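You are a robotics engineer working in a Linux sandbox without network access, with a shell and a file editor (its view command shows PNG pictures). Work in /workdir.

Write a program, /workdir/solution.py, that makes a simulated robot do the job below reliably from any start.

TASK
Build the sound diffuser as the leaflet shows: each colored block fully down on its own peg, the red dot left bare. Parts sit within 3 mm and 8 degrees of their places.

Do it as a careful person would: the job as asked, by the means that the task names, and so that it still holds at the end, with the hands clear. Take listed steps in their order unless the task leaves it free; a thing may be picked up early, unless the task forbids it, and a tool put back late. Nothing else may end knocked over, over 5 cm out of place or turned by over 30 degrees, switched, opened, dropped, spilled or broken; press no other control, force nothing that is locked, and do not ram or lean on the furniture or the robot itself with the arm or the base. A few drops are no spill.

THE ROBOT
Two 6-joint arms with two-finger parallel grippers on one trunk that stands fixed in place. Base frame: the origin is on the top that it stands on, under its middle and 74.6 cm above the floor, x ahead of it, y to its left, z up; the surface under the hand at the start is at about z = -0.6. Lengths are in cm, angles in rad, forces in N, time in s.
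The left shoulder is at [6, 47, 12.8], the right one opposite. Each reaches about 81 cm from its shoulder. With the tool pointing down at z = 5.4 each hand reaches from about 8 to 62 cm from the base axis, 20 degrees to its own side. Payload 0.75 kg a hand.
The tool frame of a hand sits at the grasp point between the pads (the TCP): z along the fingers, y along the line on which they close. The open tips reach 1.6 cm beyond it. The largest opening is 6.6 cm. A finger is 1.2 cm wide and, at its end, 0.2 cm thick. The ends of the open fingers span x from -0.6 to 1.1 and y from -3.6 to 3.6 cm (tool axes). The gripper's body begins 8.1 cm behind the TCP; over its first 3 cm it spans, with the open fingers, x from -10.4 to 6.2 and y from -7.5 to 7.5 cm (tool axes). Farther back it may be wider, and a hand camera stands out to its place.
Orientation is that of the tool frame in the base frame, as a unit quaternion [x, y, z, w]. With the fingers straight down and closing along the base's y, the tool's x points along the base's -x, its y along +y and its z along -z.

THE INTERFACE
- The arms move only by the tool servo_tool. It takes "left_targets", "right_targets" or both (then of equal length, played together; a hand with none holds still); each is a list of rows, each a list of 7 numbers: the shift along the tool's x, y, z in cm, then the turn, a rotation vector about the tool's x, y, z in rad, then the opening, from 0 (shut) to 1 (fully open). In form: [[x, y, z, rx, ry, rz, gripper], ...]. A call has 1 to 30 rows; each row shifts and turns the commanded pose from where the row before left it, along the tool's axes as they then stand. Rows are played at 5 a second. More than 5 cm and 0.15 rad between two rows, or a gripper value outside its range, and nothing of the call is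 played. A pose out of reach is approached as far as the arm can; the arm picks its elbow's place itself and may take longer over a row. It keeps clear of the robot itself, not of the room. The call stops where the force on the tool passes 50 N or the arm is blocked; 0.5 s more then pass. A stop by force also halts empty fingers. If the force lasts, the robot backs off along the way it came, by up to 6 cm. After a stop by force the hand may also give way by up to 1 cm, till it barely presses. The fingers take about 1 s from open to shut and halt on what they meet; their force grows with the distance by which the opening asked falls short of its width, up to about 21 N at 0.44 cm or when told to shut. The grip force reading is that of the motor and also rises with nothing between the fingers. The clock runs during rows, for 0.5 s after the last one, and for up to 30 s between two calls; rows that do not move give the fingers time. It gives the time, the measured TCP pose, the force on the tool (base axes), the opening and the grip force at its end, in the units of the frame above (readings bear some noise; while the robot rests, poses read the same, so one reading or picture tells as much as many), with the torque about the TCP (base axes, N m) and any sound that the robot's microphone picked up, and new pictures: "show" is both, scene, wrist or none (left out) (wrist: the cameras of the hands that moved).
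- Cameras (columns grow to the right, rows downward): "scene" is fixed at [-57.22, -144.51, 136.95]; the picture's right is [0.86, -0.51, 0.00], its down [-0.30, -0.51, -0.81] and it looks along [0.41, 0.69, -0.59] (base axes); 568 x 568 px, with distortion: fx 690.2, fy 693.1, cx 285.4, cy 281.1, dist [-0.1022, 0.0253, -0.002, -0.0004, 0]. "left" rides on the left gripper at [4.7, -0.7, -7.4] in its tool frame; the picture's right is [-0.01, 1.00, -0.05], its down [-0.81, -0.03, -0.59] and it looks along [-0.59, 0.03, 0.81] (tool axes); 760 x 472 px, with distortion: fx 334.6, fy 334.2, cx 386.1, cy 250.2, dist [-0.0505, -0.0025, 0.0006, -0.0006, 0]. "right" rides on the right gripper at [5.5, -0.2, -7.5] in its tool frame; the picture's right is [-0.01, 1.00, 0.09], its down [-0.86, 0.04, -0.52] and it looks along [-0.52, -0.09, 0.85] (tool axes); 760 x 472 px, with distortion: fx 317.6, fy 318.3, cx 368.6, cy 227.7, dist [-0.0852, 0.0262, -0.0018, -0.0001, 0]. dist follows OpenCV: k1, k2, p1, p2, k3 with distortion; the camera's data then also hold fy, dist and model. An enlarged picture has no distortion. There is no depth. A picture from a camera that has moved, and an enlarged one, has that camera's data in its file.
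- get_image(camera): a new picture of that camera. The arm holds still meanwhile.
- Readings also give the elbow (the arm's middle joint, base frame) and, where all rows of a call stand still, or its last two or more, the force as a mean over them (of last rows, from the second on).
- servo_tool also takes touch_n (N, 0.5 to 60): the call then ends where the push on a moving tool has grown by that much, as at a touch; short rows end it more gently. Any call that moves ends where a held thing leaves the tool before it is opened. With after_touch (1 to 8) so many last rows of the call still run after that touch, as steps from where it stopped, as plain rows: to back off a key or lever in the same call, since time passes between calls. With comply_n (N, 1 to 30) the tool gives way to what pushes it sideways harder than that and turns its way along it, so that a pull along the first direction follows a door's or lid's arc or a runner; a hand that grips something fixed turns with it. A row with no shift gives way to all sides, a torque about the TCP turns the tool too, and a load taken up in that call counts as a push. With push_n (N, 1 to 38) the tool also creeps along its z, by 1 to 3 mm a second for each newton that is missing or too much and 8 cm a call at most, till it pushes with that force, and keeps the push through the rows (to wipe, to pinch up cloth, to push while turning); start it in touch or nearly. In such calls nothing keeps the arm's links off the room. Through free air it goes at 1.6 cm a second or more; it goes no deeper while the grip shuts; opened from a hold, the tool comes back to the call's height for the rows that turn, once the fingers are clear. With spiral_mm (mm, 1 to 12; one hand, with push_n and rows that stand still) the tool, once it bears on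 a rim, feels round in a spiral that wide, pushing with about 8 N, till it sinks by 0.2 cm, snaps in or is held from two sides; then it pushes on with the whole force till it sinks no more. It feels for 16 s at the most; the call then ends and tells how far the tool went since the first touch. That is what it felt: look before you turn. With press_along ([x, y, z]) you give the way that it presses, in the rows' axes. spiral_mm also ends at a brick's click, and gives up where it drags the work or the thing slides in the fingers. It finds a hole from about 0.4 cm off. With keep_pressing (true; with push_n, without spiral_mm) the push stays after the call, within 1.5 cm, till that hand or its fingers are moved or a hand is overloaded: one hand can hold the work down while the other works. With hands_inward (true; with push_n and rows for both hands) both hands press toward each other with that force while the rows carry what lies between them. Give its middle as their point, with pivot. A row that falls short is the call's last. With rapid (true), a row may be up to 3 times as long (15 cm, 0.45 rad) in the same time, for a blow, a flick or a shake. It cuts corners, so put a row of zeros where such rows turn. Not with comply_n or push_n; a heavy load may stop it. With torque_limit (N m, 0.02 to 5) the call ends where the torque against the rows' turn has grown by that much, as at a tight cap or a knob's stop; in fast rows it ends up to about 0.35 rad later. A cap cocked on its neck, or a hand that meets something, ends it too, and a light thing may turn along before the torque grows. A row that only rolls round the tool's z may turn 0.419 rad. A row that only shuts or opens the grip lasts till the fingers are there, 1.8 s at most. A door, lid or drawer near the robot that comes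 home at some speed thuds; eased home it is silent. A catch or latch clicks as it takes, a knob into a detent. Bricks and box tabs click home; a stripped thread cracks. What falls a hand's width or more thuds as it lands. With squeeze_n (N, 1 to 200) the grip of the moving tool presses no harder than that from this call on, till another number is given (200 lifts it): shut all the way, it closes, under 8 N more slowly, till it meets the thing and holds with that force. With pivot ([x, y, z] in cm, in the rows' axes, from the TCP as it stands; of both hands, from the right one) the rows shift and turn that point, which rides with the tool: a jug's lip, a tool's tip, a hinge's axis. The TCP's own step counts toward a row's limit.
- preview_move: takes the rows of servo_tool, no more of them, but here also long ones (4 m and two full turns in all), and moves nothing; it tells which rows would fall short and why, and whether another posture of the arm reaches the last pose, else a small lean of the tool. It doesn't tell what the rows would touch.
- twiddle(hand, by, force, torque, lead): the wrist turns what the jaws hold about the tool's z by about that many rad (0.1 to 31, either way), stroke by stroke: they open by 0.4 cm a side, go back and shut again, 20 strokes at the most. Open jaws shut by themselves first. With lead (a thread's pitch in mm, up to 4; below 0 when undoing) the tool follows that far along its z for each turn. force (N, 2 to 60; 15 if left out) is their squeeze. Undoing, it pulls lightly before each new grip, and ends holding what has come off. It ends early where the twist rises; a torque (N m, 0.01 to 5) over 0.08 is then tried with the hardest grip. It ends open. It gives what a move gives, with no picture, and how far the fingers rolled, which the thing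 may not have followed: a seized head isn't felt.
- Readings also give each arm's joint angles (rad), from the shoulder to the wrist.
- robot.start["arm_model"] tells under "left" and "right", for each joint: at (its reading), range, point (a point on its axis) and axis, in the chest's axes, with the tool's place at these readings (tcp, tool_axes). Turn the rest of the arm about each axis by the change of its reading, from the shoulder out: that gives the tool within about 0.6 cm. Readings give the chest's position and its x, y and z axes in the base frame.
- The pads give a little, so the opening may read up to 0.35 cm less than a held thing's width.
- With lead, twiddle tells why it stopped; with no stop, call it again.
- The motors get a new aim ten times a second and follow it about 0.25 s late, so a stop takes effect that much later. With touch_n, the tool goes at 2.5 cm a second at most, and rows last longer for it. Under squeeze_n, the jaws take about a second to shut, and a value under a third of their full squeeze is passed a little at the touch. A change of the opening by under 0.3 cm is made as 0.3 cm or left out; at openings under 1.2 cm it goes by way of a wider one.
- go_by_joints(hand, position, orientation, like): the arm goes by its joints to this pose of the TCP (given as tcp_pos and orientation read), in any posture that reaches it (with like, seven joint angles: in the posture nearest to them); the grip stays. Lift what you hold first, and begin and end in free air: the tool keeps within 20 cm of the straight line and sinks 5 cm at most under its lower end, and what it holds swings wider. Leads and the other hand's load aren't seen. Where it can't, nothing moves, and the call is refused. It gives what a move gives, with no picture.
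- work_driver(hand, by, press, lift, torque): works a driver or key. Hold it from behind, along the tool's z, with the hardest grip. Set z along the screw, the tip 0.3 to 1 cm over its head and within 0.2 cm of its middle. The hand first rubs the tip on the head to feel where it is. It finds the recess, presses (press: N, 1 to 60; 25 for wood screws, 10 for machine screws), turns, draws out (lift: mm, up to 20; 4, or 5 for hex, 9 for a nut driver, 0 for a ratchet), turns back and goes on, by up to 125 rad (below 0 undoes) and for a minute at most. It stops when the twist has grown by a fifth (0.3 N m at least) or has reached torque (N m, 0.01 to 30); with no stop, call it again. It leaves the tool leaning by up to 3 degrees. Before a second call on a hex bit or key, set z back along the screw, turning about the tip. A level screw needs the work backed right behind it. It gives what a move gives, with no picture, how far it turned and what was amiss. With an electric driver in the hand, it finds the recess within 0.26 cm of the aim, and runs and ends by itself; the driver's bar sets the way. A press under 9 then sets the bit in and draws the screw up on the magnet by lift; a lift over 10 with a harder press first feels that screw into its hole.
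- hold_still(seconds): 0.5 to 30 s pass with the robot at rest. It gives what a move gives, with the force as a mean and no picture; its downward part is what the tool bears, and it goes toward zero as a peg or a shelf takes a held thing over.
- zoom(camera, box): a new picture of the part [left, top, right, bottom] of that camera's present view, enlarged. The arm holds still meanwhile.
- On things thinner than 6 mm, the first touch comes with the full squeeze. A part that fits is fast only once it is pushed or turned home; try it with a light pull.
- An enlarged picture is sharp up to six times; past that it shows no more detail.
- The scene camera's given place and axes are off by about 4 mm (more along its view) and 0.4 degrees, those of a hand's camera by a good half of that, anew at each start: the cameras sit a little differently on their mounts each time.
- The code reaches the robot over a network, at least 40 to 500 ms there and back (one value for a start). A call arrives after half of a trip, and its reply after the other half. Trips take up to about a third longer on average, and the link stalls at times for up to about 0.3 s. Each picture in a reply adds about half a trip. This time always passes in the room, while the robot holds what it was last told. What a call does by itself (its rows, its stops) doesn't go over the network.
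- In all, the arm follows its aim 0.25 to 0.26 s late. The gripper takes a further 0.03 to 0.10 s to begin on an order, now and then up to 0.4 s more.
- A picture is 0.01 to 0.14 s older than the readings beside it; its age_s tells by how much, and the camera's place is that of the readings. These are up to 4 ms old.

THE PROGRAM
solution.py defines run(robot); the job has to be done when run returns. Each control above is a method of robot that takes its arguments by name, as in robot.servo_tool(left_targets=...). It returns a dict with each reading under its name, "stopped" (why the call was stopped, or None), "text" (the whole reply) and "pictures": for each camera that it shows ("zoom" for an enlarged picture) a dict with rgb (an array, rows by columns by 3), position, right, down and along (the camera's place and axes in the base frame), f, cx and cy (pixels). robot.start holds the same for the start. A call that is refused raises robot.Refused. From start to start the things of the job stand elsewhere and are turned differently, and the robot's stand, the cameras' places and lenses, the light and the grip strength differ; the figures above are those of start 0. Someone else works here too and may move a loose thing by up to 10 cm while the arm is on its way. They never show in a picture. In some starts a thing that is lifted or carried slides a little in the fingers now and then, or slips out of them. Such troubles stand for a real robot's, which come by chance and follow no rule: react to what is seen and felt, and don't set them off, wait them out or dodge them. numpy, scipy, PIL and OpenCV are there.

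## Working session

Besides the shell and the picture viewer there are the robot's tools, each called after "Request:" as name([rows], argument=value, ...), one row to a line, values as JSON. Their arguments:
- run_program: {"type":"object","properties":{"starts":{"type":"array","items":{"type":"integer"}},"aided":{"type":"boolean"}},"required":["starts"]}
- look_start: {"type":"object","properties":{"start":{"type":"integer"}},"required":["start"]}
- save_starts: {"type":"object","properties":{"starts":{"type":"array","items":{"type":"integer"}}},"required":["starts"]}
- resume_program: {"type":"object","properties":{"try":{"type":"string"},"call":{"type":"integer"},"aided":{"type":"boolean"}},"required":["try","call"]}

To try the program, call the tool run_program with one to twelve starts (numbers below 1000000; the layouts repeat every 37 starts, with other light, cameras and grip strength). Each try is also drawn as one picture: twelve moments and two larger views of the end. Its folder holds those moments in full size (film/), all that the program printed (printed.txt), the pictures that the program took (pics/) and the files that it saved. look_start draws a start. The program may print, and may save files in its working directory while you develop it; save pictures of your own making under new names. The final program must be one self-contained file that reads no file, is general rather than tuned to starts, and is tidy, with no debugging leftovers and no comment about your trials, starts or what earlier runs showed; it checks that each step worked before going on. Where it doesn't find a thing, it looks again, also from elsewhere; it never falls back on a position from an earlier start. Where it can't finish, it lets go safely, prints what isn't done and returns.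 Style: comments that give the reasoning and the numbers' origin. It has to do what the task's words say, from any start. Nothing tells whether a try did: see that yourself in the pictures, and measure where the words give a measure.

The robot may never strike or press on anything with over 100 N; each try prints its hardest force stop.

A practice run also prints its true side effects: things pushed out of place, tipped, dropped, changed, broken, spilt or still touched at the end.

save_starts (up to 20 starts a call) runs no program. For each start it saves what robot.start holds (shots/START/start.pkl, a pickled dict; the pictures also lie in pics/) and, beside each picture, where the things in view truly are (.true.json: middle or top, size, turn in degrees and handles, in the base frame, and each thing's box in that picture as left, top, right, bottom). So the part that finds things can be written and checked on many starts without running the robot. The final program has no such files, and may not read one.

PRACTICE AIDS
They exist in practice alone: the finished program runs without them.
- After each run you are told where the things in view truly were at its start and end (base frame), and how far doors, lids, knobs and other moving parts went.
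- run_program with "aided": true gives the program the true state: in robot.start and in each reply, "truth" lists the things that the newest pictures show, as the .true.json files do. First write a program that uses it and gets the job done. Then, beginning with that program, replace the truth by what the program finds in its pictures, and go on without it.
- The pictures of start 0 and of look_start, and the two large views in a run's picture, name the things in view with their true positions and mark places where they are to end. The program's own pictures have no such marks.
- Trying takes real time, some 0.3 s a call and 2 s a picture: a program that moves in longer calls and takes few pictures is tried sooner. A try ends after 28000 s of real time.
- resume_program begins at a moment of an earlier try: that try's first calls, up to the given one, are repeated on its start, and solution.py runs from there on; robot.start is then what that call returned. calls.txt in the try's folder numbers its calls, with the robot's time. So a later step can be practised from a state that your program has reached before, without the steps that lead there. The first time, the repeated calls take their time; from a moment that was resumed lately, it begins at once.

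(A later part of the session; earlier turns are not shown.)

View /workdir/tmp/a.png

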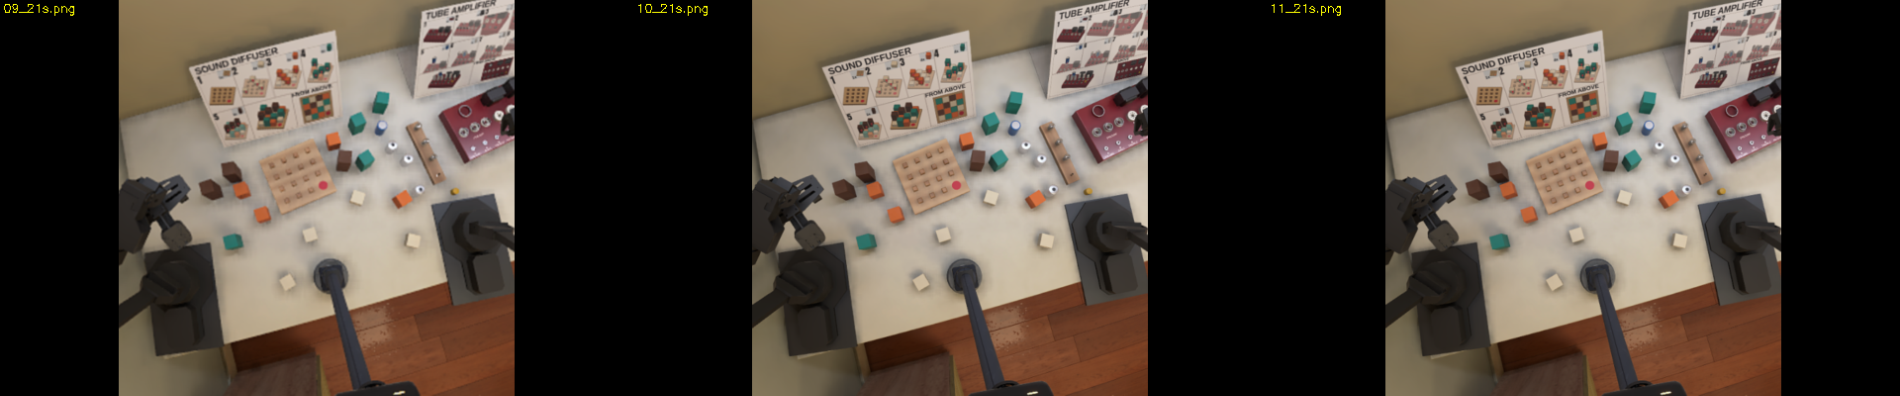

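```bash
cd /workdir && ls && wc -l src/*.py && cat build.sh && cat src/00_head.py src/10_geometry.py src/20_shapes.py
```

```text
build.sh
exp
pics
runs
shots
solution.py
src
start0
tmp
    9 src/00_head.py
   53 src/10_geometry.py
  160 src/20_shapes.py
  266 src/30_view.py
  153 src/35_fit.py
  177 src/40_find.py
  143 src/45_survey.py
   43 src/47_track.py
  189 src/50_arm.py
  146 src/55_room.py
  162 src/60_plan.py
  242 src/70_job.py
   64 src/90_debug.py
 1807 total
#!/bin/bash
# build.sh [debug]
cd /workdir; python3 - "$1" <<'P'
import glob,sys
fs=sorted(glob.glob('src/[0-8]*.py'))+(['src/90_debug.py'] if sys.argv[1]=='debug' else [])
open('solution.py','w').write('\n\n\n'.join(open(f).read().strip('\n') for f in fs)+'\n')
P
python3 -c "compile(open('/workdir/solution.py').read(),'s','exec')" && wc -l solution.py
import itertools
from collections import namedtuple

import cv2
import numpy as np
from numpy.linalg import norm
from scipy import ndimage
from scipy.spatial.transform import Rotation

# ---------------------------------------------------------------- poses (4 x 4 matrices)

UP = np.array([0.0, 0.0, 1.0])
DOWNWARD = np.diag([-1.0, 1.0, -1.0])     # the tool's axes with the fingers straight down


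def pose(turn=(0, 0, 0), at=(0, 0, 0)):
    """Pose from a rotation (matrix or vector) and a position."""
    T = np.eye(4)
    turn = np.asarray(turn, float)
    T[:3, :3] = turn if turn.ndim == 2 else cv2.Rodrigues(turn)[0]
    T[:3, 3] = at
    return T


def shift(x=0.0, y=0.0, z=0.0):
    return pose(at=(x, y, z))


def inverse(T):
    return pose(T[:3, :3].T, -T[:3, :3].T @ T[:3, 3])


def apply(T, points):
    return np.asarray(points) @ T[:3, :3].T + T[:3, 3]


def difference(A, B):
    """Shift and rotation vector, in the outer axes, that lead from pose B to pose A."""
    return np.r_[A[:3, 3] - B[:3, 3], Rotation.from_matrix(A[:3, :3] @ B[:3, :3].T).as_rotvec()]


def moved(T, step):
    """The pose T after a step as difference() gives it."""
    return pose(pose(step[3:])[:3, :3] @ T[:3, :3], T[:3, 3] + step[:3])


def yaw_of(T):
    return np.arctan2(T[1, 0], T[0, 0])


def wrap(angle, period=2 * np.pi):
    return (angle + period / 2) % period - period / 2


def unit(v):
    return v / (norm(v, axis=-1, keepdims=True) + 1e-12)


def box_distance(points, T, half):
    """Distance to a box with that pose and those half sizes; negative inside."""
    beyond = abs(apply(inverse(T), points)) - half
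    return norm(np.maximum(beyond, 0), axis=-1) + np.minimum(beyond.max(-1), 0)
# ---------------------------------------------------------------- the things

# The kit's proportions in cm, measured in enlarged pictures. Its overall size is found anew by the cameras.
HEIGHT = {"cream": 3.5, "orange": 6.0, "teal": 8.5, "brown": 11.0}   # in the order of the leaflet's steps
COUNT = {"cream": 4, "orange": 4, "teal": 4, "brown": 3}             # the leaflet's parts list
BLOCK, BLOCK_ROUNDING, HOLE = 4.0, 0.08, 1.75
PANEL, SLAB, PITCH, DOT = 19.8, 2.1, 4.3, 3.0
PEG, PEG_SHOULDER, PEG_TOP, PEG_HEIGHT = 1.6, 1.0, 1.2, 1.2
CELLS = list(itertools.product(range(4), repeat=2))
DOT_CELL = (3, 0)             # this defines the axes of both the panel and its chart
PEG_CELLS = [cell for cell in CELLS if cell != DOT_CELL]
CHART_SCALE, LEAFLET_LEAN = 0.555, np.pi / 3                          # of the drawing; from the table
SHEET = np.array([(-64.0, -12.2, -30), (15.9, 45.3, 0.3)])           # sheet and prop, about the full-size drawing
FULL_OPENING = 6.6
PADS = np.array([0.4, 0, 1.6])     # in tool axes: the fingers touch with their very tips
COLOURS = ["cream", "orange", "teal", "brown", "wood", "red", "pale", "tinted"]
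CORNERS = np.array(list(itertools.product((-1, 1), repeat=3)))


def cell_place(cell, z=0.0):
    return np.array([(cell[0] - 1.5) * PITCH, (cell[1] - 1.5) * PITCH, z])


class Shape:
    """What a rigid thing looks like.

    edges: rows of (start, end, normal of one face, normal of the other face)
    spots: (point, normal, colour) on its faces
    boxes: (centre, half sizes) of its solid parts
    """

    def __init__(self, edges, spots=(), boxes=(), rounding=0.0):
        self.edges, self.spots, self.rounding = np.array(edges, float), list(spots), rounding
        self.boxes = np.array(boxes, float).reshape(-1, 2, 3)
        self.spot_places = np.array([spot[:2] for spot in spots], float).reshape(-1, 2, 3)
        self.spot_colours = np.array([COLOURS.index(spot[2]) for spot in spots], int)
        self.lengths = norm(self.edges[:, 1] - self.edges[:, 0], axis=1)

    def sample(self, counts):
        """So many points on each edge, each with the edge's direction and its two face normals."""
        edges = np.repeat(self.edges, counts, axis=0)
        share = np.concatenate([(np.arange(n) + 0.75) / (n + 0.5) for n in counts])[:, None]
        run = edges[:, 1] - edges[:, 0]
        return edges[:, 0] + share * run, unit(run), edges[:, 2], edges[:, 3]


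def facing(sight, first, second):
    """Which edges show along the lines of sight, and which of them lie on the outline.

    The blunt edge between a peg's top and its chamfer has too little contrast unless it is on the outline.
    """
    a, b = (sight * first).sum(-1) < 0, (sight * second).sum(-1) < 0
    faint = ((first * second).sum(-1) > 0.5) & (second[..., 2] > 0.99) & (first[..., 2] < 0.99)
    return np.where(faint, a ^ b, a | b), a ^ b


def square_prism(rings, centre=(0, 0, 0)):
    """Edges of a solid with a square section, given as (width, height) rings from the bottom up."""
    edges = []
    for quarter in range(4):
        out, side = pose(quarter * np.pi / 2 * UP)[:3, :2].T
        ends = [[centre + (out + way * side) * width / 2 + z * UP for way in (-1, 1)] for width, z in rings]
        slopes = [(a[0] - b[0]) / 2 / (b[1] - a[1]) for a, b in zip(rings, rings[1:])]
        faces = [-UP] + [unit(out + slope * UP) for slope in slopes] + [UP]
        edges += [(*ring, faces[i], faces[i + 1]) for i, ring in enumerate(ends)]
        edges.append((ends[0][1], ends[1][1], out, side))
    return edges


def block_shape(colour):
    """A block, with its origin in the middle of the face that has the hole."""
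    half = np.array([BLOCK, BLOCK, HEIGHT[colour]]) / 2
    spots = []
    for axis, way in itertools.product(range(3), (-1, 1)):
        normal, a, b = np.roll(np.eye(3), -axis, axis=0)
        spots += [((way * normal + u * a + v * b + UP) * half, way * normal, colour)
                  for u, v in itertools.product((-0.7, 0, 0.7), repeat=2) if u or v]
    return Shape(square_prism([(BLOCK, 0), (BLOCK, HEIGHT[colour])]), spots, [(half * UP, half)], BLOCK_ROUNDING)


def panel_shape():
    """The panel, with its origin on the table under its middle."""
    edges = square_prism([(PANEL, 0), (PANEL, SLAB)])
    boxes = [(SLAB / 2 * UP, (PANEL / 2, PANEL / 2, SLAB / 2))]
    for cell in PEG_CELLS:
        edges += square_prism([(PEG, 0), (PEG, PEG_SHOULDER), (PEG_TOP, PEG_HEIGHT)], cell_place(cell, SLAB))
        boxes.append((cell_place(cell, SLAB + PEG_SHOULDER / 2), (PEG / 2, PEG / 2, PEG_SHOULDER / 2)))
    between = np.array([-9.1, -PITCH, 0, PITCH, 9.1])
    spots = [((x, y, SLAB), UP, "wood") for x, y in itertools.product(between, repeat=2)]
    spots += [(cell_place(DOT_CELL, SLAB) + 0.3 * DOT * np.array([np.cos(a), np.sin(a), 0]), UP, "red")
              for a in np.arange(8) * np.pi / 4]
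    return Shape(edges, spots, boxes)


def chart_shape():
    """The leaflet's FROM ABOVE drawing, at the size of the panel that it shows."""
    squares = [(np.zeros(3), PANEL)] + [(cell_place(cell), BLOCK) for cell in CELLS]
    ring = np.array([(-1, -1, 0), (1, -1, 0), (1, 1, 0), (-1, 1, 0)]) / 2
    rim = np.linspace(ring, np.roll(ring, 1, axis=0), 6).reshape(-1, 3) * PANEL
    spots = [(0.93 * point, UP, "tinted") for point in rim] + [(1.1 * point, UP, "pale") for point in rim]
    return Shape([(centre + width * ring[i - 1], centre + width * ring[i], UP, UP)
                  for centre, width in squares for i in range(4)], spots)


def finger_outline(opening, way):
    """Corners of a finger's outline as its hand's camera sees it, in tool axes, from the near root to the far one."""
    outline = np.array([(1.555, 1.368, -1.5), (0.897, 0.141, 1.6), (0.897, -0.046, 1.6),
                        (-0.081, -0.046, 1.6), (-1.939, 0.43, -4.0)])
    return (outline + (0, opening / 2, 0)) * (1, way, 1)


SHAPES = {colour: block_shape(colour) for colour in HEIGHT} | {"panel": panel_shape(), "chart": chart_shape()}


class Body:
    """A thing at a pose. A block's state is 'loose' (flat on the table), 'askew', 'held' or 'seated'."""

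    def __init__(self, kind, T, state="loose"):
        self.kind, self.shape, self.T, self.state = kind, SHAPES[kind], T, state
        self.cell = None          # the peg that a seated block is on
        self.failures = 0

    def middle(self, scale):
        return apply(self.T, self.shape.boxes[0, 0] * scale)

    def box(self, scale):
        """Pose and half sizes of the box round it, pegs included."""
        half = self.shape.boxes.sum(1).max(0) * (1, 1, 0.5) * scale
        return self.T @ shift(z=half[2]), half


class World:
    """The kit as last seen. The panel's origin also gives the table's height."""

    def __init__(self):
        self.scale, self.panel, self.blocks = 1.0, None, []
        self.fixtures, self.clutter = [], None     # boxes as (pose, half sizes); a grid of distances

    @property
    def table(self):
        return self.panel.T[2, 3]

    def bodies(self):
        return ([self.panel] if self.panel else []) + self.blocks

    def in_state(self, *states):
        return [block for block in self.blocks if block.state in states]

    def missing(self, colour):
        return COUNT[colour] - sum(block.kind == colour for block in self.blocks)

    def seat(self, cell, like=None):
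        """Pose of a block fully down on a peg, in the quarter turn nearest to the pose `like`."""
        T = self.panel.T @ pose(at=cell_place(cell, SLAB) * self.scale)
        return T if like is None else nearest_quarter(T, like)


def nearest_quarter(T, like):
    turn = yaw_of(inverse(T) @ like)
    return T @ pose((turn - wrap(turn, np.pi / 2)) * UP)
```

```bash
cd /workdir && cat src/30_view.py src/35_fit.py
```

```text
# ---------------------------------------------------------------- pictures

class View:
    """One picture of a hand's camera, with what is believed about the pose it was taken from."""

    def __init__(self, picture, reading, opening, eye):
        self.reading, self.opening, self.eye, self.tool = reading, opening, eye, eye.true_pose(reading)
        self.focal = np.array([picture["f"], picture.get("fy", picture["f"])])
        self.centre = np.array([picture["cx"], picture["cy"]])
        self.lens = np.array(picture.get("dist", np.zeros(5)))
        # The lens polynomial folds over far off the axis; it is used only as far as it keeps rising.
        r = np.linspace(0, 3, 301)
        bent = r * (1 + self.lens[0] * r ** 2 + self.lens[1] * r ** 4)
        rising = np.cumprod(np.gradient(bent, r) > 0.15) > 0
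        self.radii, self.bent_radii = r[rising], bent[rising]
        self.image = cv2.GaussianBlur(np.asarray(picture["rgb"], np.float32), (0, 0), 0.7)
        self.size = np.array(self.image.shape[1::-1])
        self._map_edges()

    @property
    def camera(self):
        return self.tool @ self.eye.mount

    def project(self, points, camera=None):
        q = apply(inverse(self.camera if camera is None else camera), points)
        x, y = np.moveaxis(q[..., :2] / np.maximum(q[..., 2:], 0.05), -1, 0)
        k1, k2, p1, p2 = self.lens[:4]
        r2 = np.minimum(x * x + y * y, self.radii[-1] ** 2)
        gain = 1 + k1 * r2 + k2 * r2 * r2 + np.clip(2 * (p1 * y + p2 * x), -0.05, 0.05)
        return np.stack([x * gain + p2 * r2, y * gain + p1 * r2], -1) * self.focal + self.centre

    def rays(self, pixels):
        bent = (np.asarray(pixels) - self.centre) / self.focal
        flat = unit(bent) * np.interp(norm(bent, axis=-1, keepdims=True), self.bent_radii, self.radii)
        return unit(np.concatenate([flat, np.ones_like(flat[..., :1])], -1)) @ self.camera[:3, :3].T

    def at_height(self, pixels, z):
        rays, origin = self.rays(pixels), self.camera[:3, 3]
        return origin + rays * ((z - origin[2]) / np.minimum(rays[..., 2], -0.02))[..., None]

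    def index(self, pixels):
        """Row and column indices; pixels outside the picture land on its rim, which counts as blind."""
        pixels = np.clip(np.round(pixels), 0, self.size - 1).astype(int)
        return pixels[..., 1], pixels[..., 0]

    def _map_edges(self):
        """Thin colour edges, and for twelve directions the distance to the nearest edge running that way."""
        image = cv2.GaussianBlur(self.image, (0, 0), 0.8)
        gx, gy = cv2.Sobel(image, -1, 1, 0), cv2.Sobel(image, -1, 0, 1)
        xx, yy, xy = (gx * gx).sum(2), (gy * gy).sum(2), (gx * gy).sum(2)
        across = np.arctan2(2 * xy, xx - yy) / 2
        strength = 500 * np.sqrt(xx + yy) / (image.mean(2) + 60)
        floor = max(45, 2.5 * np.median(strength))   # most pixels are plain, so the median is the grain
        self.edges = cv2.Canny((strength * np.cos(across)).astype(np.int16),
                               (strength * np.sin(across)).astype(np.int16), floor, 2 * floor, L2gradient=True) > 0
        self.edge_angles = (across + np.pi / 2).astype(np.float16)
        self.distances = np.empty((12, *self.edges.shape), np.uint8)      # in fifths of a pixel
        for k in range(12):
            others = np.ones(self.edges.shape, np.uint8)
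            others[self.edges] = abs(wrap(self.edge_angles[self.edges] - k * np.pi / 12, np.pi)) > 0.3
            self.distances[k] = np.minimum(5.2 * cv2.distanceTransform(others, cv2.DIST_L2, 3), 255)

    def edge_match(self, pixels, tangents, spread):
        """Near 1 where an edge runs along the tangent within `spread` pixels, else near 0."""
        k = np.round(np.arctan2(tangents[..., 1], tangents[..., 0]) * 12 / np.pi).astype(int) % 12
        inside = ((pixels > 0) & (pixels < self.size - 1)).all(-1)
        return inside * np.exp(-0.5 * (self.distances[(k, *self.index(pixels))] / 5 / spread) ** 2)

    def nearest_edges(self, pixels, tangents, reach):
        """Sub-pixel offset of the likeliest edge across each tangent (NaN for none), and the normals."""
        normals = tangents[:, ::-1] * (-1, 1)
        if not len(pixels):
            return np.zeros(0), normals
        steps = np.arange(-reach - 1, reach + 1.1, 0.5)
        lines = pixels[:, None] + steps[:, None] * normals[:, None]
        profile = np.mean([cv2.remap(self.image, (lines + along * tangents[:, None]).astype(np.float32), None,
                                     cv2.INTER_CUBIC, borderMode=cv2.BORDER_REPLICATE)
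                           for along in (-2.4, -0.8, 0.8, 2.4)], axis=0)
        slope = norm(profile[:, 2:] - profile[:, :-2], axis=2)
        before, peak, after, steps = slope[:, :-2], slope[:, 1:-1], slope[:, 2:], steps[2:-2]
        # Ripples beside a strong edge come from the camera's sharpening and are no edges.
        floor = np.maximum(2.5, 0.2 * slope.max(1, keepdims=True))
        merit = ((peak > before) & (peak >= after) & (peak > floor)) * np.sqrt(peak) * np.exp(-2 * (steps / reach) ** 2)
        best = np.arange(len(pixels)), merit.argmax(1)
        offset = steps[best[1]] + 0.25 * (before - after)[best] / np.minimum((before - 2 * peak + after)[best], -1e-6)
        return np.where(merit[best] > 0, offset, np.nan), normals

    def prepare(self):
        """Mark what the fingers hide, and sort the pixels into generous, overlapping colour classes."""
        blind = np.ones(self.edges.shape, np.uint8)
        blind[1:-1, 1:-1] = 0
        for way in (-1, 1):
            corners = np.vstack([(2.9, way * (self.opening / 2 + 2.5), -4.6), finger_outline(self.opening, way)])
            ring = self.project(np.linspace(corners[:-1], corners[1:], 8, axis=1).reshape(-1, 3), self.eye.mount)
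            beyond = [6 * ring[-1] - 5 * ring[-8], self.centre + (3000 * way, 3000), 3 * ring[0] - 2 * ring[15]]
            cv2.fillPoly(blind, [np.vstack([ring, beyond]).astype(np.int32)], 1)
        rows, columns = np.indices(blind.shape)
        blind[np.hypot(columns - self.centre[0], rows - self.centre[1]) > 0.97 * self.bent_radii[-1] * self.focal[0]] = 1
        self.blind = grown(blind, 4)
        self.classes = colour_classes(cv2.GaussianBlur(self.image, (0, 0), 1.0) / self.eye.white)

    def silhouette(self, bodies, scale):
        mask = np.zeros(self.edges.shape, np.uint8)
        for body in bodies:
            points = apply(body.T, body.shape.sample(np.ceil(body.shape.lengths).astype(int))[0] * scale)
            points = np.vstack([points, apply(body.T, (body.shape.boxes[0, 0] + CORNERS * body.shape.boxes[0, 1]) * scale)])
            points = points[(points - self.camera[:3, 3]) @ self.camera[:3, 2] > 1]
            if len(points):
                cv2.fillConvexPoly(mask, cv2.convexHull(np.round(self.project(points)).astype(np.int32)), 1)
        return mask > 0


def grown(mask, pixels):
    disc = cv2.getStructuringElement(cv2.MORPH_ELLIPSE, (2 * pixels + 1,) * 2)
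    return cv2.dilate(mask.astype(np.uint8), disc) > 0


def blobs(mask, least):
    """The pixels (column, row) of each patch of the mask with at least that area, the largest first."""
    _, labels, stats, _ = cv2.connectedComponentsWithStats(grown(~grown(~mask, 2), 2).astype(np.uint8))
    order = [i for i in np.argsort(-stats[:, 4]) if i and stats[i, 4] >= least]
    return [np.argwhere(labels == i)[:, ::-1] for i in order]


def colour_classes(relative):
    """Masks in the order of COLOURS, from colours divided by the table's, which cancels the light's tint.

    The bounds are in log ratios and lie between the clusters that the things' pixels form.
    Cream is too like the table to be told from it by colour alone.
    """
    r, g, b = np.moveaxis(np.log(relative + 0.04), -1, 0)
    reddish, yellowish, light = r - g, g - b, np.maximum(r, g)
    warm = reddish + yellowish
    return np.array([
        (yellowish > -0.15) & (yellowish < 0.4) & (abs(reddish) < 0.22) & (light > -0.8),
        (reddish > 0.28) & (warm > np.maximum(0.8, 0.45 - light)) & (yellowish > 0.25),
        reddish < -0.25,
        (reddish > 0.13) & (reddish < 0.65) & (light < -0.25) & (warm < 0.7 - light) & (yellowish > -0.03),
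        (reddish > 0.03) & (reddish < 0.45) & (yellowish > 0.1) & (light > -0.7),
        (reddish > 0.55) & (yellowish < 0.75 * reddish - 0.2) & (light > -1.0),
        (abs(reddish) < 0.15) & (abs(yellowish) < 0.22) & (light > -1.0),
        warm > 0.3])


def camera_pose(picture):
    axes = Rotation.from_matrix(np.c_[picture["right"], picture["down"], picture["along"]])
    return pose(axes.as_matrix(), picture["position"])


class Eye:
    """A hand's camera: how it sits on the tool, and how the tool's true pose differs from its reading.

    A Kalman filter learns that difference from the pictures. Most of it is an offset in each joint.
    The last six states hold what is left at the present posture; they fade as the arm moves on.
    """

    # Spreads in cm and rad: joint offsets, offsets fixed in the base and in the tool, and the local rest.
    LOCAL = np.array([0.07] * 3 + [0.0025] * 3)
    SPREAD = np.r_[0.012, 0.005, 0.007, 0.04, 0.025, 0.05, [0.18] * 3, [0.003] * 3, [0.07] * 3, [0.004] * 3, LOCAL]
    PLAY = np.array([0.025] * 3 + [0.001] * 3)    # from one picture to the next

    def __init__(self, drive, picture):
        self.drive = drive
        self.mount = self.given_mount = inverse(drive.reading) @ camera_pose(picture)
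        self.white, self.posture = None, drive.linkage.joints(drive.reading)
        self.offsets = np.zeros(6)                # the joint offsets about which the model is linear
        self.forget()

    def forget(self):
        self.state, self.covariance = np.zeros(24), np.diag(self.SPREAD ** 2)

    def view(self):
        drive = self.drive
        picture = drive.robot.get_image(camera=drive.side)["pictures"][drive.side]
        return View(picture, camera_pose(picture) @ inverse(self.given_mount), drive.width, self)

    def set_up(self, views):
        """Correct the mount by the outline of the hand's own fingers, and take the table's colour as white."""
        lines = np.array([np.linspace(outline[i], outline[i + 1], 14)[1:-1] for i in (0, 2, 3)
                          for outline in (finger_outline(views[0].opening, way) for way in (-1, 1))])
        points, runs = lines.reshape(-1, 3), np.gradient(lines, axis=1).reshape(-1, 3)
        given, lens = self.mount, views[0]
        spread = np.array([0.2, 0.2, 0.25, 0.004, 0.004, 0.008])   # the mounts' stated error
        tangents = unit(lens.project(points + 0.01 * runs, given) - lens.project(points, given))

        def merit(steps, blur):
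            pixels = lens.project(displaced(points, steps, given[:3, 3]), given)
            return np.mean([view.edge_match(pixels, tangents, blur).sum(1) for view in views], axis=0)

        step = climb(merit, np.diag(spread ** 2), (10, 7, 5, 3, 2))
        for reach in (4, 3, 2):
            pixels = lens.project(points, moved(given, step))
            found = [view.nearest_edges(pixels, tangents, reach) for view in views]
            offsets, normals = np.ma.median(np.ma.masked_invalid([f[0] for f in found]), axis=0), found[0][1]
            usable = ((pixels > 4) & (pixels < lens.size - 5)).all(1)
            weights = usable / np.hypot(0.4, offsets.filled(1e3))
            slopes = np.stack([((lens.project(points, moved(given, step + 1e-4 * d)) - pixels) * normals).sum(1) / 1e-4
                               for d in np.eye(6)], 1)
            step += np.linalg.lstsq(np.vstack([slopes * weights[:, None], np.diag(1 / spread)]),
                                    np.r_[offsets.filled(0) * weights, -step / spread], rcond=None)[0]
        self.mount = moved(given, step)
        # Most of what lies ahead of the fingers is table: its colour is the mode of those pixels.
        shades = np.log(np.vstack([view.image[:view.size[1] // 3:6, ::6].reshape(-1, 3) for view in views]) + 1)
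        mode = np.median(shades, axis=0)
        for window in (0.15, 0.1, 0.07, 0.05):
            off = shades - mode
            mode = np.median(shades[(np.ptp(off, axis=1) < window) & (off[:, 1] > -0.4)], axis=0)
        self.white = np.exp(mode).astype(np.float32)

    def _model(self, reading):
        """Matrix and constant that turn the filter's state into the pose error at a reading."""
        linkage = self.drive.linkage
        q = linkage.joints(reading)
        (axes, origins), tool = linkage.axes(q + self.offsets), linkage.tool(q + self.offsets)
        joints = np.vstack([np.cross(axes, tool[:3, 3] - origins).T, axes.T])
        return (np.hstack([joints, np.eye(6), np.kron(np.eye(2), tool[:3, :3]), np.eye(6)]),
                difference(tool, linkage.tool(q)) - joints @ self.offsets)

    def _kept(self, reading):
        return np.r_[np.ones(18), [np.exp(-norm(self.drive.linkage.joints(reading) - self.posture) / 1.5)] * 6]

    def move_on(self, reading):
        kept = self._kept(reading)
        self.state = self.state * kept
        self.covariance = self.covariance * np.outer(kept, kept) + np.diag((1 - kept ** 2) * self.SPREAD ** 2)
        self.posture = self.drive.linkage.joints(reading)

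    def true_pose(self, reading):
        matrix, constant = self._model(reading)
        return moved(reading, matrix @ (self.state * self._kept(reading)) + constant)

    def reading_for(self, T):
        """What the motors read when the tool truly is at T."""
        reading = T
        for _ in range(4):
            reading = moved(reading, difference(T, self.true_pose(reading)))
        return reading

    def expect(self, views):
        """Model matrix, mean and covariance of the pose errors of several views together."""
        matrix, constant = (np.concatenate(part) for part in zip(*(self._model(view.reading) for view in views)))
        own = np.tile(self.PLAY if len(views) == 1 else self.LOCAL, len(views))
        return matrix, matrix @ self.state + constant, matrix @ self.covariance @ matrix.T + np.diag(own ** 2)

    def learn(self, views, covariance):
        """Take in the views' fitted poses, whose errors are known to within that covariance."""
        matrix, mean, before = self.expect(views)
        gain = self.covariance @ matrix.T @ np.linalg.inv(before)
        self.state = self.state + gain @ (np.concatenate([difference(v.tool, v.reading) for v in views]) - mean)
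        self.covariance = self.covariance - gain @ (before - covariance) @ gain.T
        self.covariance, self.offsets = (self.covariance + self.covariance.T) / 2, self.state[:6]


def displaced(points, steps, pivot):
    """Where the points seem to go when the camera makes each of the small steps about the pivot."""
    return points - steps[:, None, :3] - np.cross(steps[:, None, 3:], points - pivot)


def climb(merit, covariance, blurs, tries=500):
    """Cross-entropy search for the step with the best merit(steps, blur), as the blur narrows."""
    random, best = np.random.default_rng(0), np.zeros(len(covariance))
    for blur in blurs:
        steps = np.vstack([best, random.multivariate_normal(best, covariance, tries, check_valid="ignore")])
        elite = steps[np.argsort(-merit(steps, blur))[:tries // 15]]
        best, covariance = elite[:4].mean(0), 1.3 * np.cov(elite.T)
    return best
# ---------------------------------------------------------------- fitting models to edges

def unhidden(view, points, bodies, scale):
    """Which points show in the view: inside the picture, beside the fingers and behind none of the bodies."""
    shown = ~view.blind[view.index(view.project(points))]
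    for body in bodies:
        back = inverse(body.T)
        origin = apply(back, view.camera[:3, 3])
        rays = apply(back, points[shown])[:, None] - origin + 1e-9
        centres, halves = body.shape.boxes[:, 0] * scale - origin, body.shape.boxes[:, 1] * scale - 0.09
        a, b = (centres - halves) / rays, (centres + halves) / rays
        enter, leave = np.minimum(a, b).max(2), np.maximum(a, b).min(2)
        shown[shown] = ~((enter < leave) & (enter < 1) & (leave > 0)).any(1)
    return shown


def visible_edges(view, bodies, screens, scale, spacing=7):
    """Points on the bodies' edges, some pixels apart, that the screens don't hide.

    Returns for each its body's number, its place, its pixel and the edge's direction in the picture.
    """
    parts = []
    for number, body in enumerate(bodies):
        shape = body.shape
        ends = view.project(apply(body.T, shape.edges[:, :2] * scale))
        counts = np.clip(norm(ends[:, 0] - ends[:, 1], axis=1) / spacing, 0, 50).astype(int)
        points, runs, first, second = shape.sample(counts)
        sight = points * scale - apply(inverse(body.T), view.camera[:3, 3])
        shown, outline = facing(sight, first, second)
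        # A rounded edge shows where the line of sight grazes it, or else midway between its faces.
        graze = unit(np.cross(runs, sight))
        graze *= np.sign((graze * (first + second)).sum(1, keepdims=True))
        points = points + shape.rounding * (np.where(outline[:, None], graze, unit(first + second)) - first - second)
        parts.append((np.full(shown.sum(), number), apply(body.T, points[shown] * scale), runs[shown] @ body.T[:3, :3].T))
    owners, points, runs = (np.concatenate(part) for part in zip(*parts))
    shown = unhidden(view, points, screens, scale)
    pixels = view.project(points[shown])
    return owners[shown], points[shown], pixels, unit(view.project((points + 0.01 * runs)[shown]) - pixels)


def edge_equations(view, bodies, screens, scale, reach):
    """Weighted linear equations slope . (shift of a point) = offset, that would bring model edges onto seen ones."""
    owners, points, pixels, tangents = visible_edges(view, bodies, screens, scale)
    offsets, normals = view.nearest_edges(pixels, tangents, reach)
    slopes = np.stack([((view.project(points + 1e-3 * d) - pixels) * normals).sum(1) / 1e-3 for d in np.eye(3)], 1)
    found = ~np.isnan(offsets)
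    # Cauchy weights keep stray edges out. Neighbouring errors are alike, so each counts as a whole pixel.
    weights = 1 / np.hypot(1, offsets[found] * 4 / reach)
    return owners[found], points[found], slopes[found] * weights[:, None], offsets[found] * weights


def about(points, slopes, pivots):
    """The equations' slopes for a shift and a turn about the pivots."""
    return np.hstack([slopes, np.cross(points - pivots, slopes)])


def fit_body(view, body, screens, scale, slack, reaches=(4, 3, 2, 2)):
    """Move one body, by about its slack (cm, rad) at most, until its edges lie on the picture's."""
    start, centre = body.T, pose(at=body.shape.edges[:, :2].mean((0, 1)) * scale)
    for reach in reaches:
        _, points, slopes, offsets = edge_equations(view, [body], screens, scale, reach)
        middle = body.T @ centre
        step = np.linalg.lstsq(np.vstack([about(points, slopes, middle[:3, 3]), np.diag(1 / np.array(slack))]),
                               np.r_[offsets, difference(start @ centre, middle) / slack], rcond=None)[0]
        body.T = moved(middle, step) @ inverse(centre)


# How far (cm, rad) a body may lie from where it is expected. A seated block has the play of its hole.
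SLACK = {"loose": np.array([0.15, 0.15, 0.003, 3e-4, 3e-4, 0.03]),
         "seated": np.array([0.05, 0.05, 0.01, 0.002, 0.002, 0.03]),
         "askew": np.array([0.5, 0.5, 0.5, 0.1, 0.1, 0.1]),
         "panel": np.array([0.1, 0.1, 0.003, 1e-4, 1e-4, 0.006])}


def adjust(world, views, reaches, surveying=False):
    """Fit the views' poses and the things' places together; when surveying, also the kit's size and the table.

    Returns for each eye its views and the covariance of their poses.
    """
    bodies = [body for body in world.bodies() if body.state != "held"]
    starts, first = [body.T for body in bodies], 6 * len(views)
    size = first + 6 * len(bodies) + 1
    groups = {}
    for i, view in enumerate(views):
        groups.setdefault(view.eye, []).append(i)
    groups = {eye: ([views[i] for i in own], (6 * np.c_[own] + np.arange(6)).ravel()) for eye, own in groups.items()}
    for reach in reaches:
        normal, pull = np.zeros((size, size)), np.zeros(size)
        origins = np.array([body.T[:3, 3] for body in bodies])
        for i, view in enumerate(views):
            owners, points, slopes, offsets = edge_equations(view, bodies, world.bodies(), world.scale, reach)
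            J = np.zeros((len(owners), size))
            J[:, 6 * i:6 * i + 6] = -about(points, slopes, view.tool[:3, 3])
            np.put_along_axis(J, first + 6 * owners[:, None] + np.arange(6), about(points, slopes, origins[owners]), 1)
            J[:, -1] = (slopes * (points - origins[owners])).sum(1) / world.scale
            normal, pull = normal + J.T @ J, pull + J.T @ offsets
        for eye, (own, columns) in groups.items():
            _, mean, covariance = eye.expect(own)
            weight = np.linalg.inv(covariance)
            normal[np.ix_(columns, columns)] += weight
            pull[columns] += weight @ (mean - np.concatenate([difference(v.tool, v.reading) for v in own]))
        for i, (body, start) in enumerate(zip(bodies, starts)):
            J = np.zeros((6, size))
            J[:, first + 6 * i:first + 6 * i + 6] = np.eye(6)
            slack, expected = SLACK[body.state].copy(), start
            if body is world.panel:
                slack = np.array([3, 3, 1, 1e-4, 1e-4, 0.2]) if surveying else SLACK["panel"]
            elif body.state == "seated":     # it rides on the panel
                expected = world.seat(body.cell, body.T)
                J[:, first:first + 6] = -np.eye(6)
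                J[:3, first + 5] = -np.cross(UP, origins[i] - origins[0])
            elif surveying:                  # it stands on the same table as the panel
                slack[[0, 1, 5]], expected = (3, 3, 0.3), shift(z=world.table - starts[0][2, 3]) @ start
                J[2, first + 2] = -1
            J /= slack[:, None]
            normal, pull = normal + J.T @ J, pull + J.T @ (difference(expected, body.T) / slack)
        normal[-1, -1] += 1e2 if surveying else 1e14
        step = np.linalg.solve(normal, pull)
        for view, own in zip(views, step[:first].reshape(-1, 6)):
            view.tool = moved(view.tool, own)
        for body, own in zip(bodies, step[first:-1].reshape(-1, 6)):
            body.T = moved(body.T, own)
        world.scale += step[-1]
    covariance = np.linalg.inv(normal)
    return {eye: (own, covariance[np.ix_(columns, columns)]) for eye, (own, columns) in groups.items()}


def align(world, view, doubt):
    """Coarse search, `doubt` times as wide as the eye expects, for the pose that the known things were seen from."""
    _, mean, covariance = view.eye.expect([view])
    view.tool = moved(view.reading, mean)
    bodies = [body for body in world.bodies() if body.state != "held"]
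    _, points, _, tangents = visible_edges(view, bodies, world.bodies(), world.scale, spacing=12)
    covariance = doubt ** 2 * (covariance + np.diag((Eye.LOCAL / 2) ** 2))
    weight = np.linalg.inv(covariance)

    def merit(steps, blur):
        match = view.edge_match(view.project(displaced(points, steps, view.tool[:3, 3])), tangents, blur)
        return match.sum(1) - ((steps @ weight) * steps).sum(1)

    if len(points) > 15:
        view.tool = moved(view.tool, climb(merit, covariance, (8, 5, 3.5, 2.5, 1.5)))


def evidence(view, body, screens, scale):
    """How many of a body's edge points should show, the share that does, and the share of spots in its colour."""
    _, _, pixels, tangents = visible_edges(view, [body], screens, scale)
    found = abs(view.nearest_edges(pixels, tangents, 2)[0]) < 1.2
    found &= view.edge_match(pixels, tangents, 2) > 0.3
    spots, normals = apply(body.T, body.shape.spot_places[:, 0] * scale), body.shape.spot_places[:, 1] @ body.T[:3, :3].T
    shown = ((unit(spots - view.camera[:3, 3]) * normals).sum(1) < -0.15) & unhidden(view, spots, screens, scale)
    right = view.classes[(body.shape.spot_colours[shown], *view.index(view.project(spots[shown])))]
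    return len(found), found.sum() / max(len(found), 1), right.mean() if len(right) > 3 else np.nan
```

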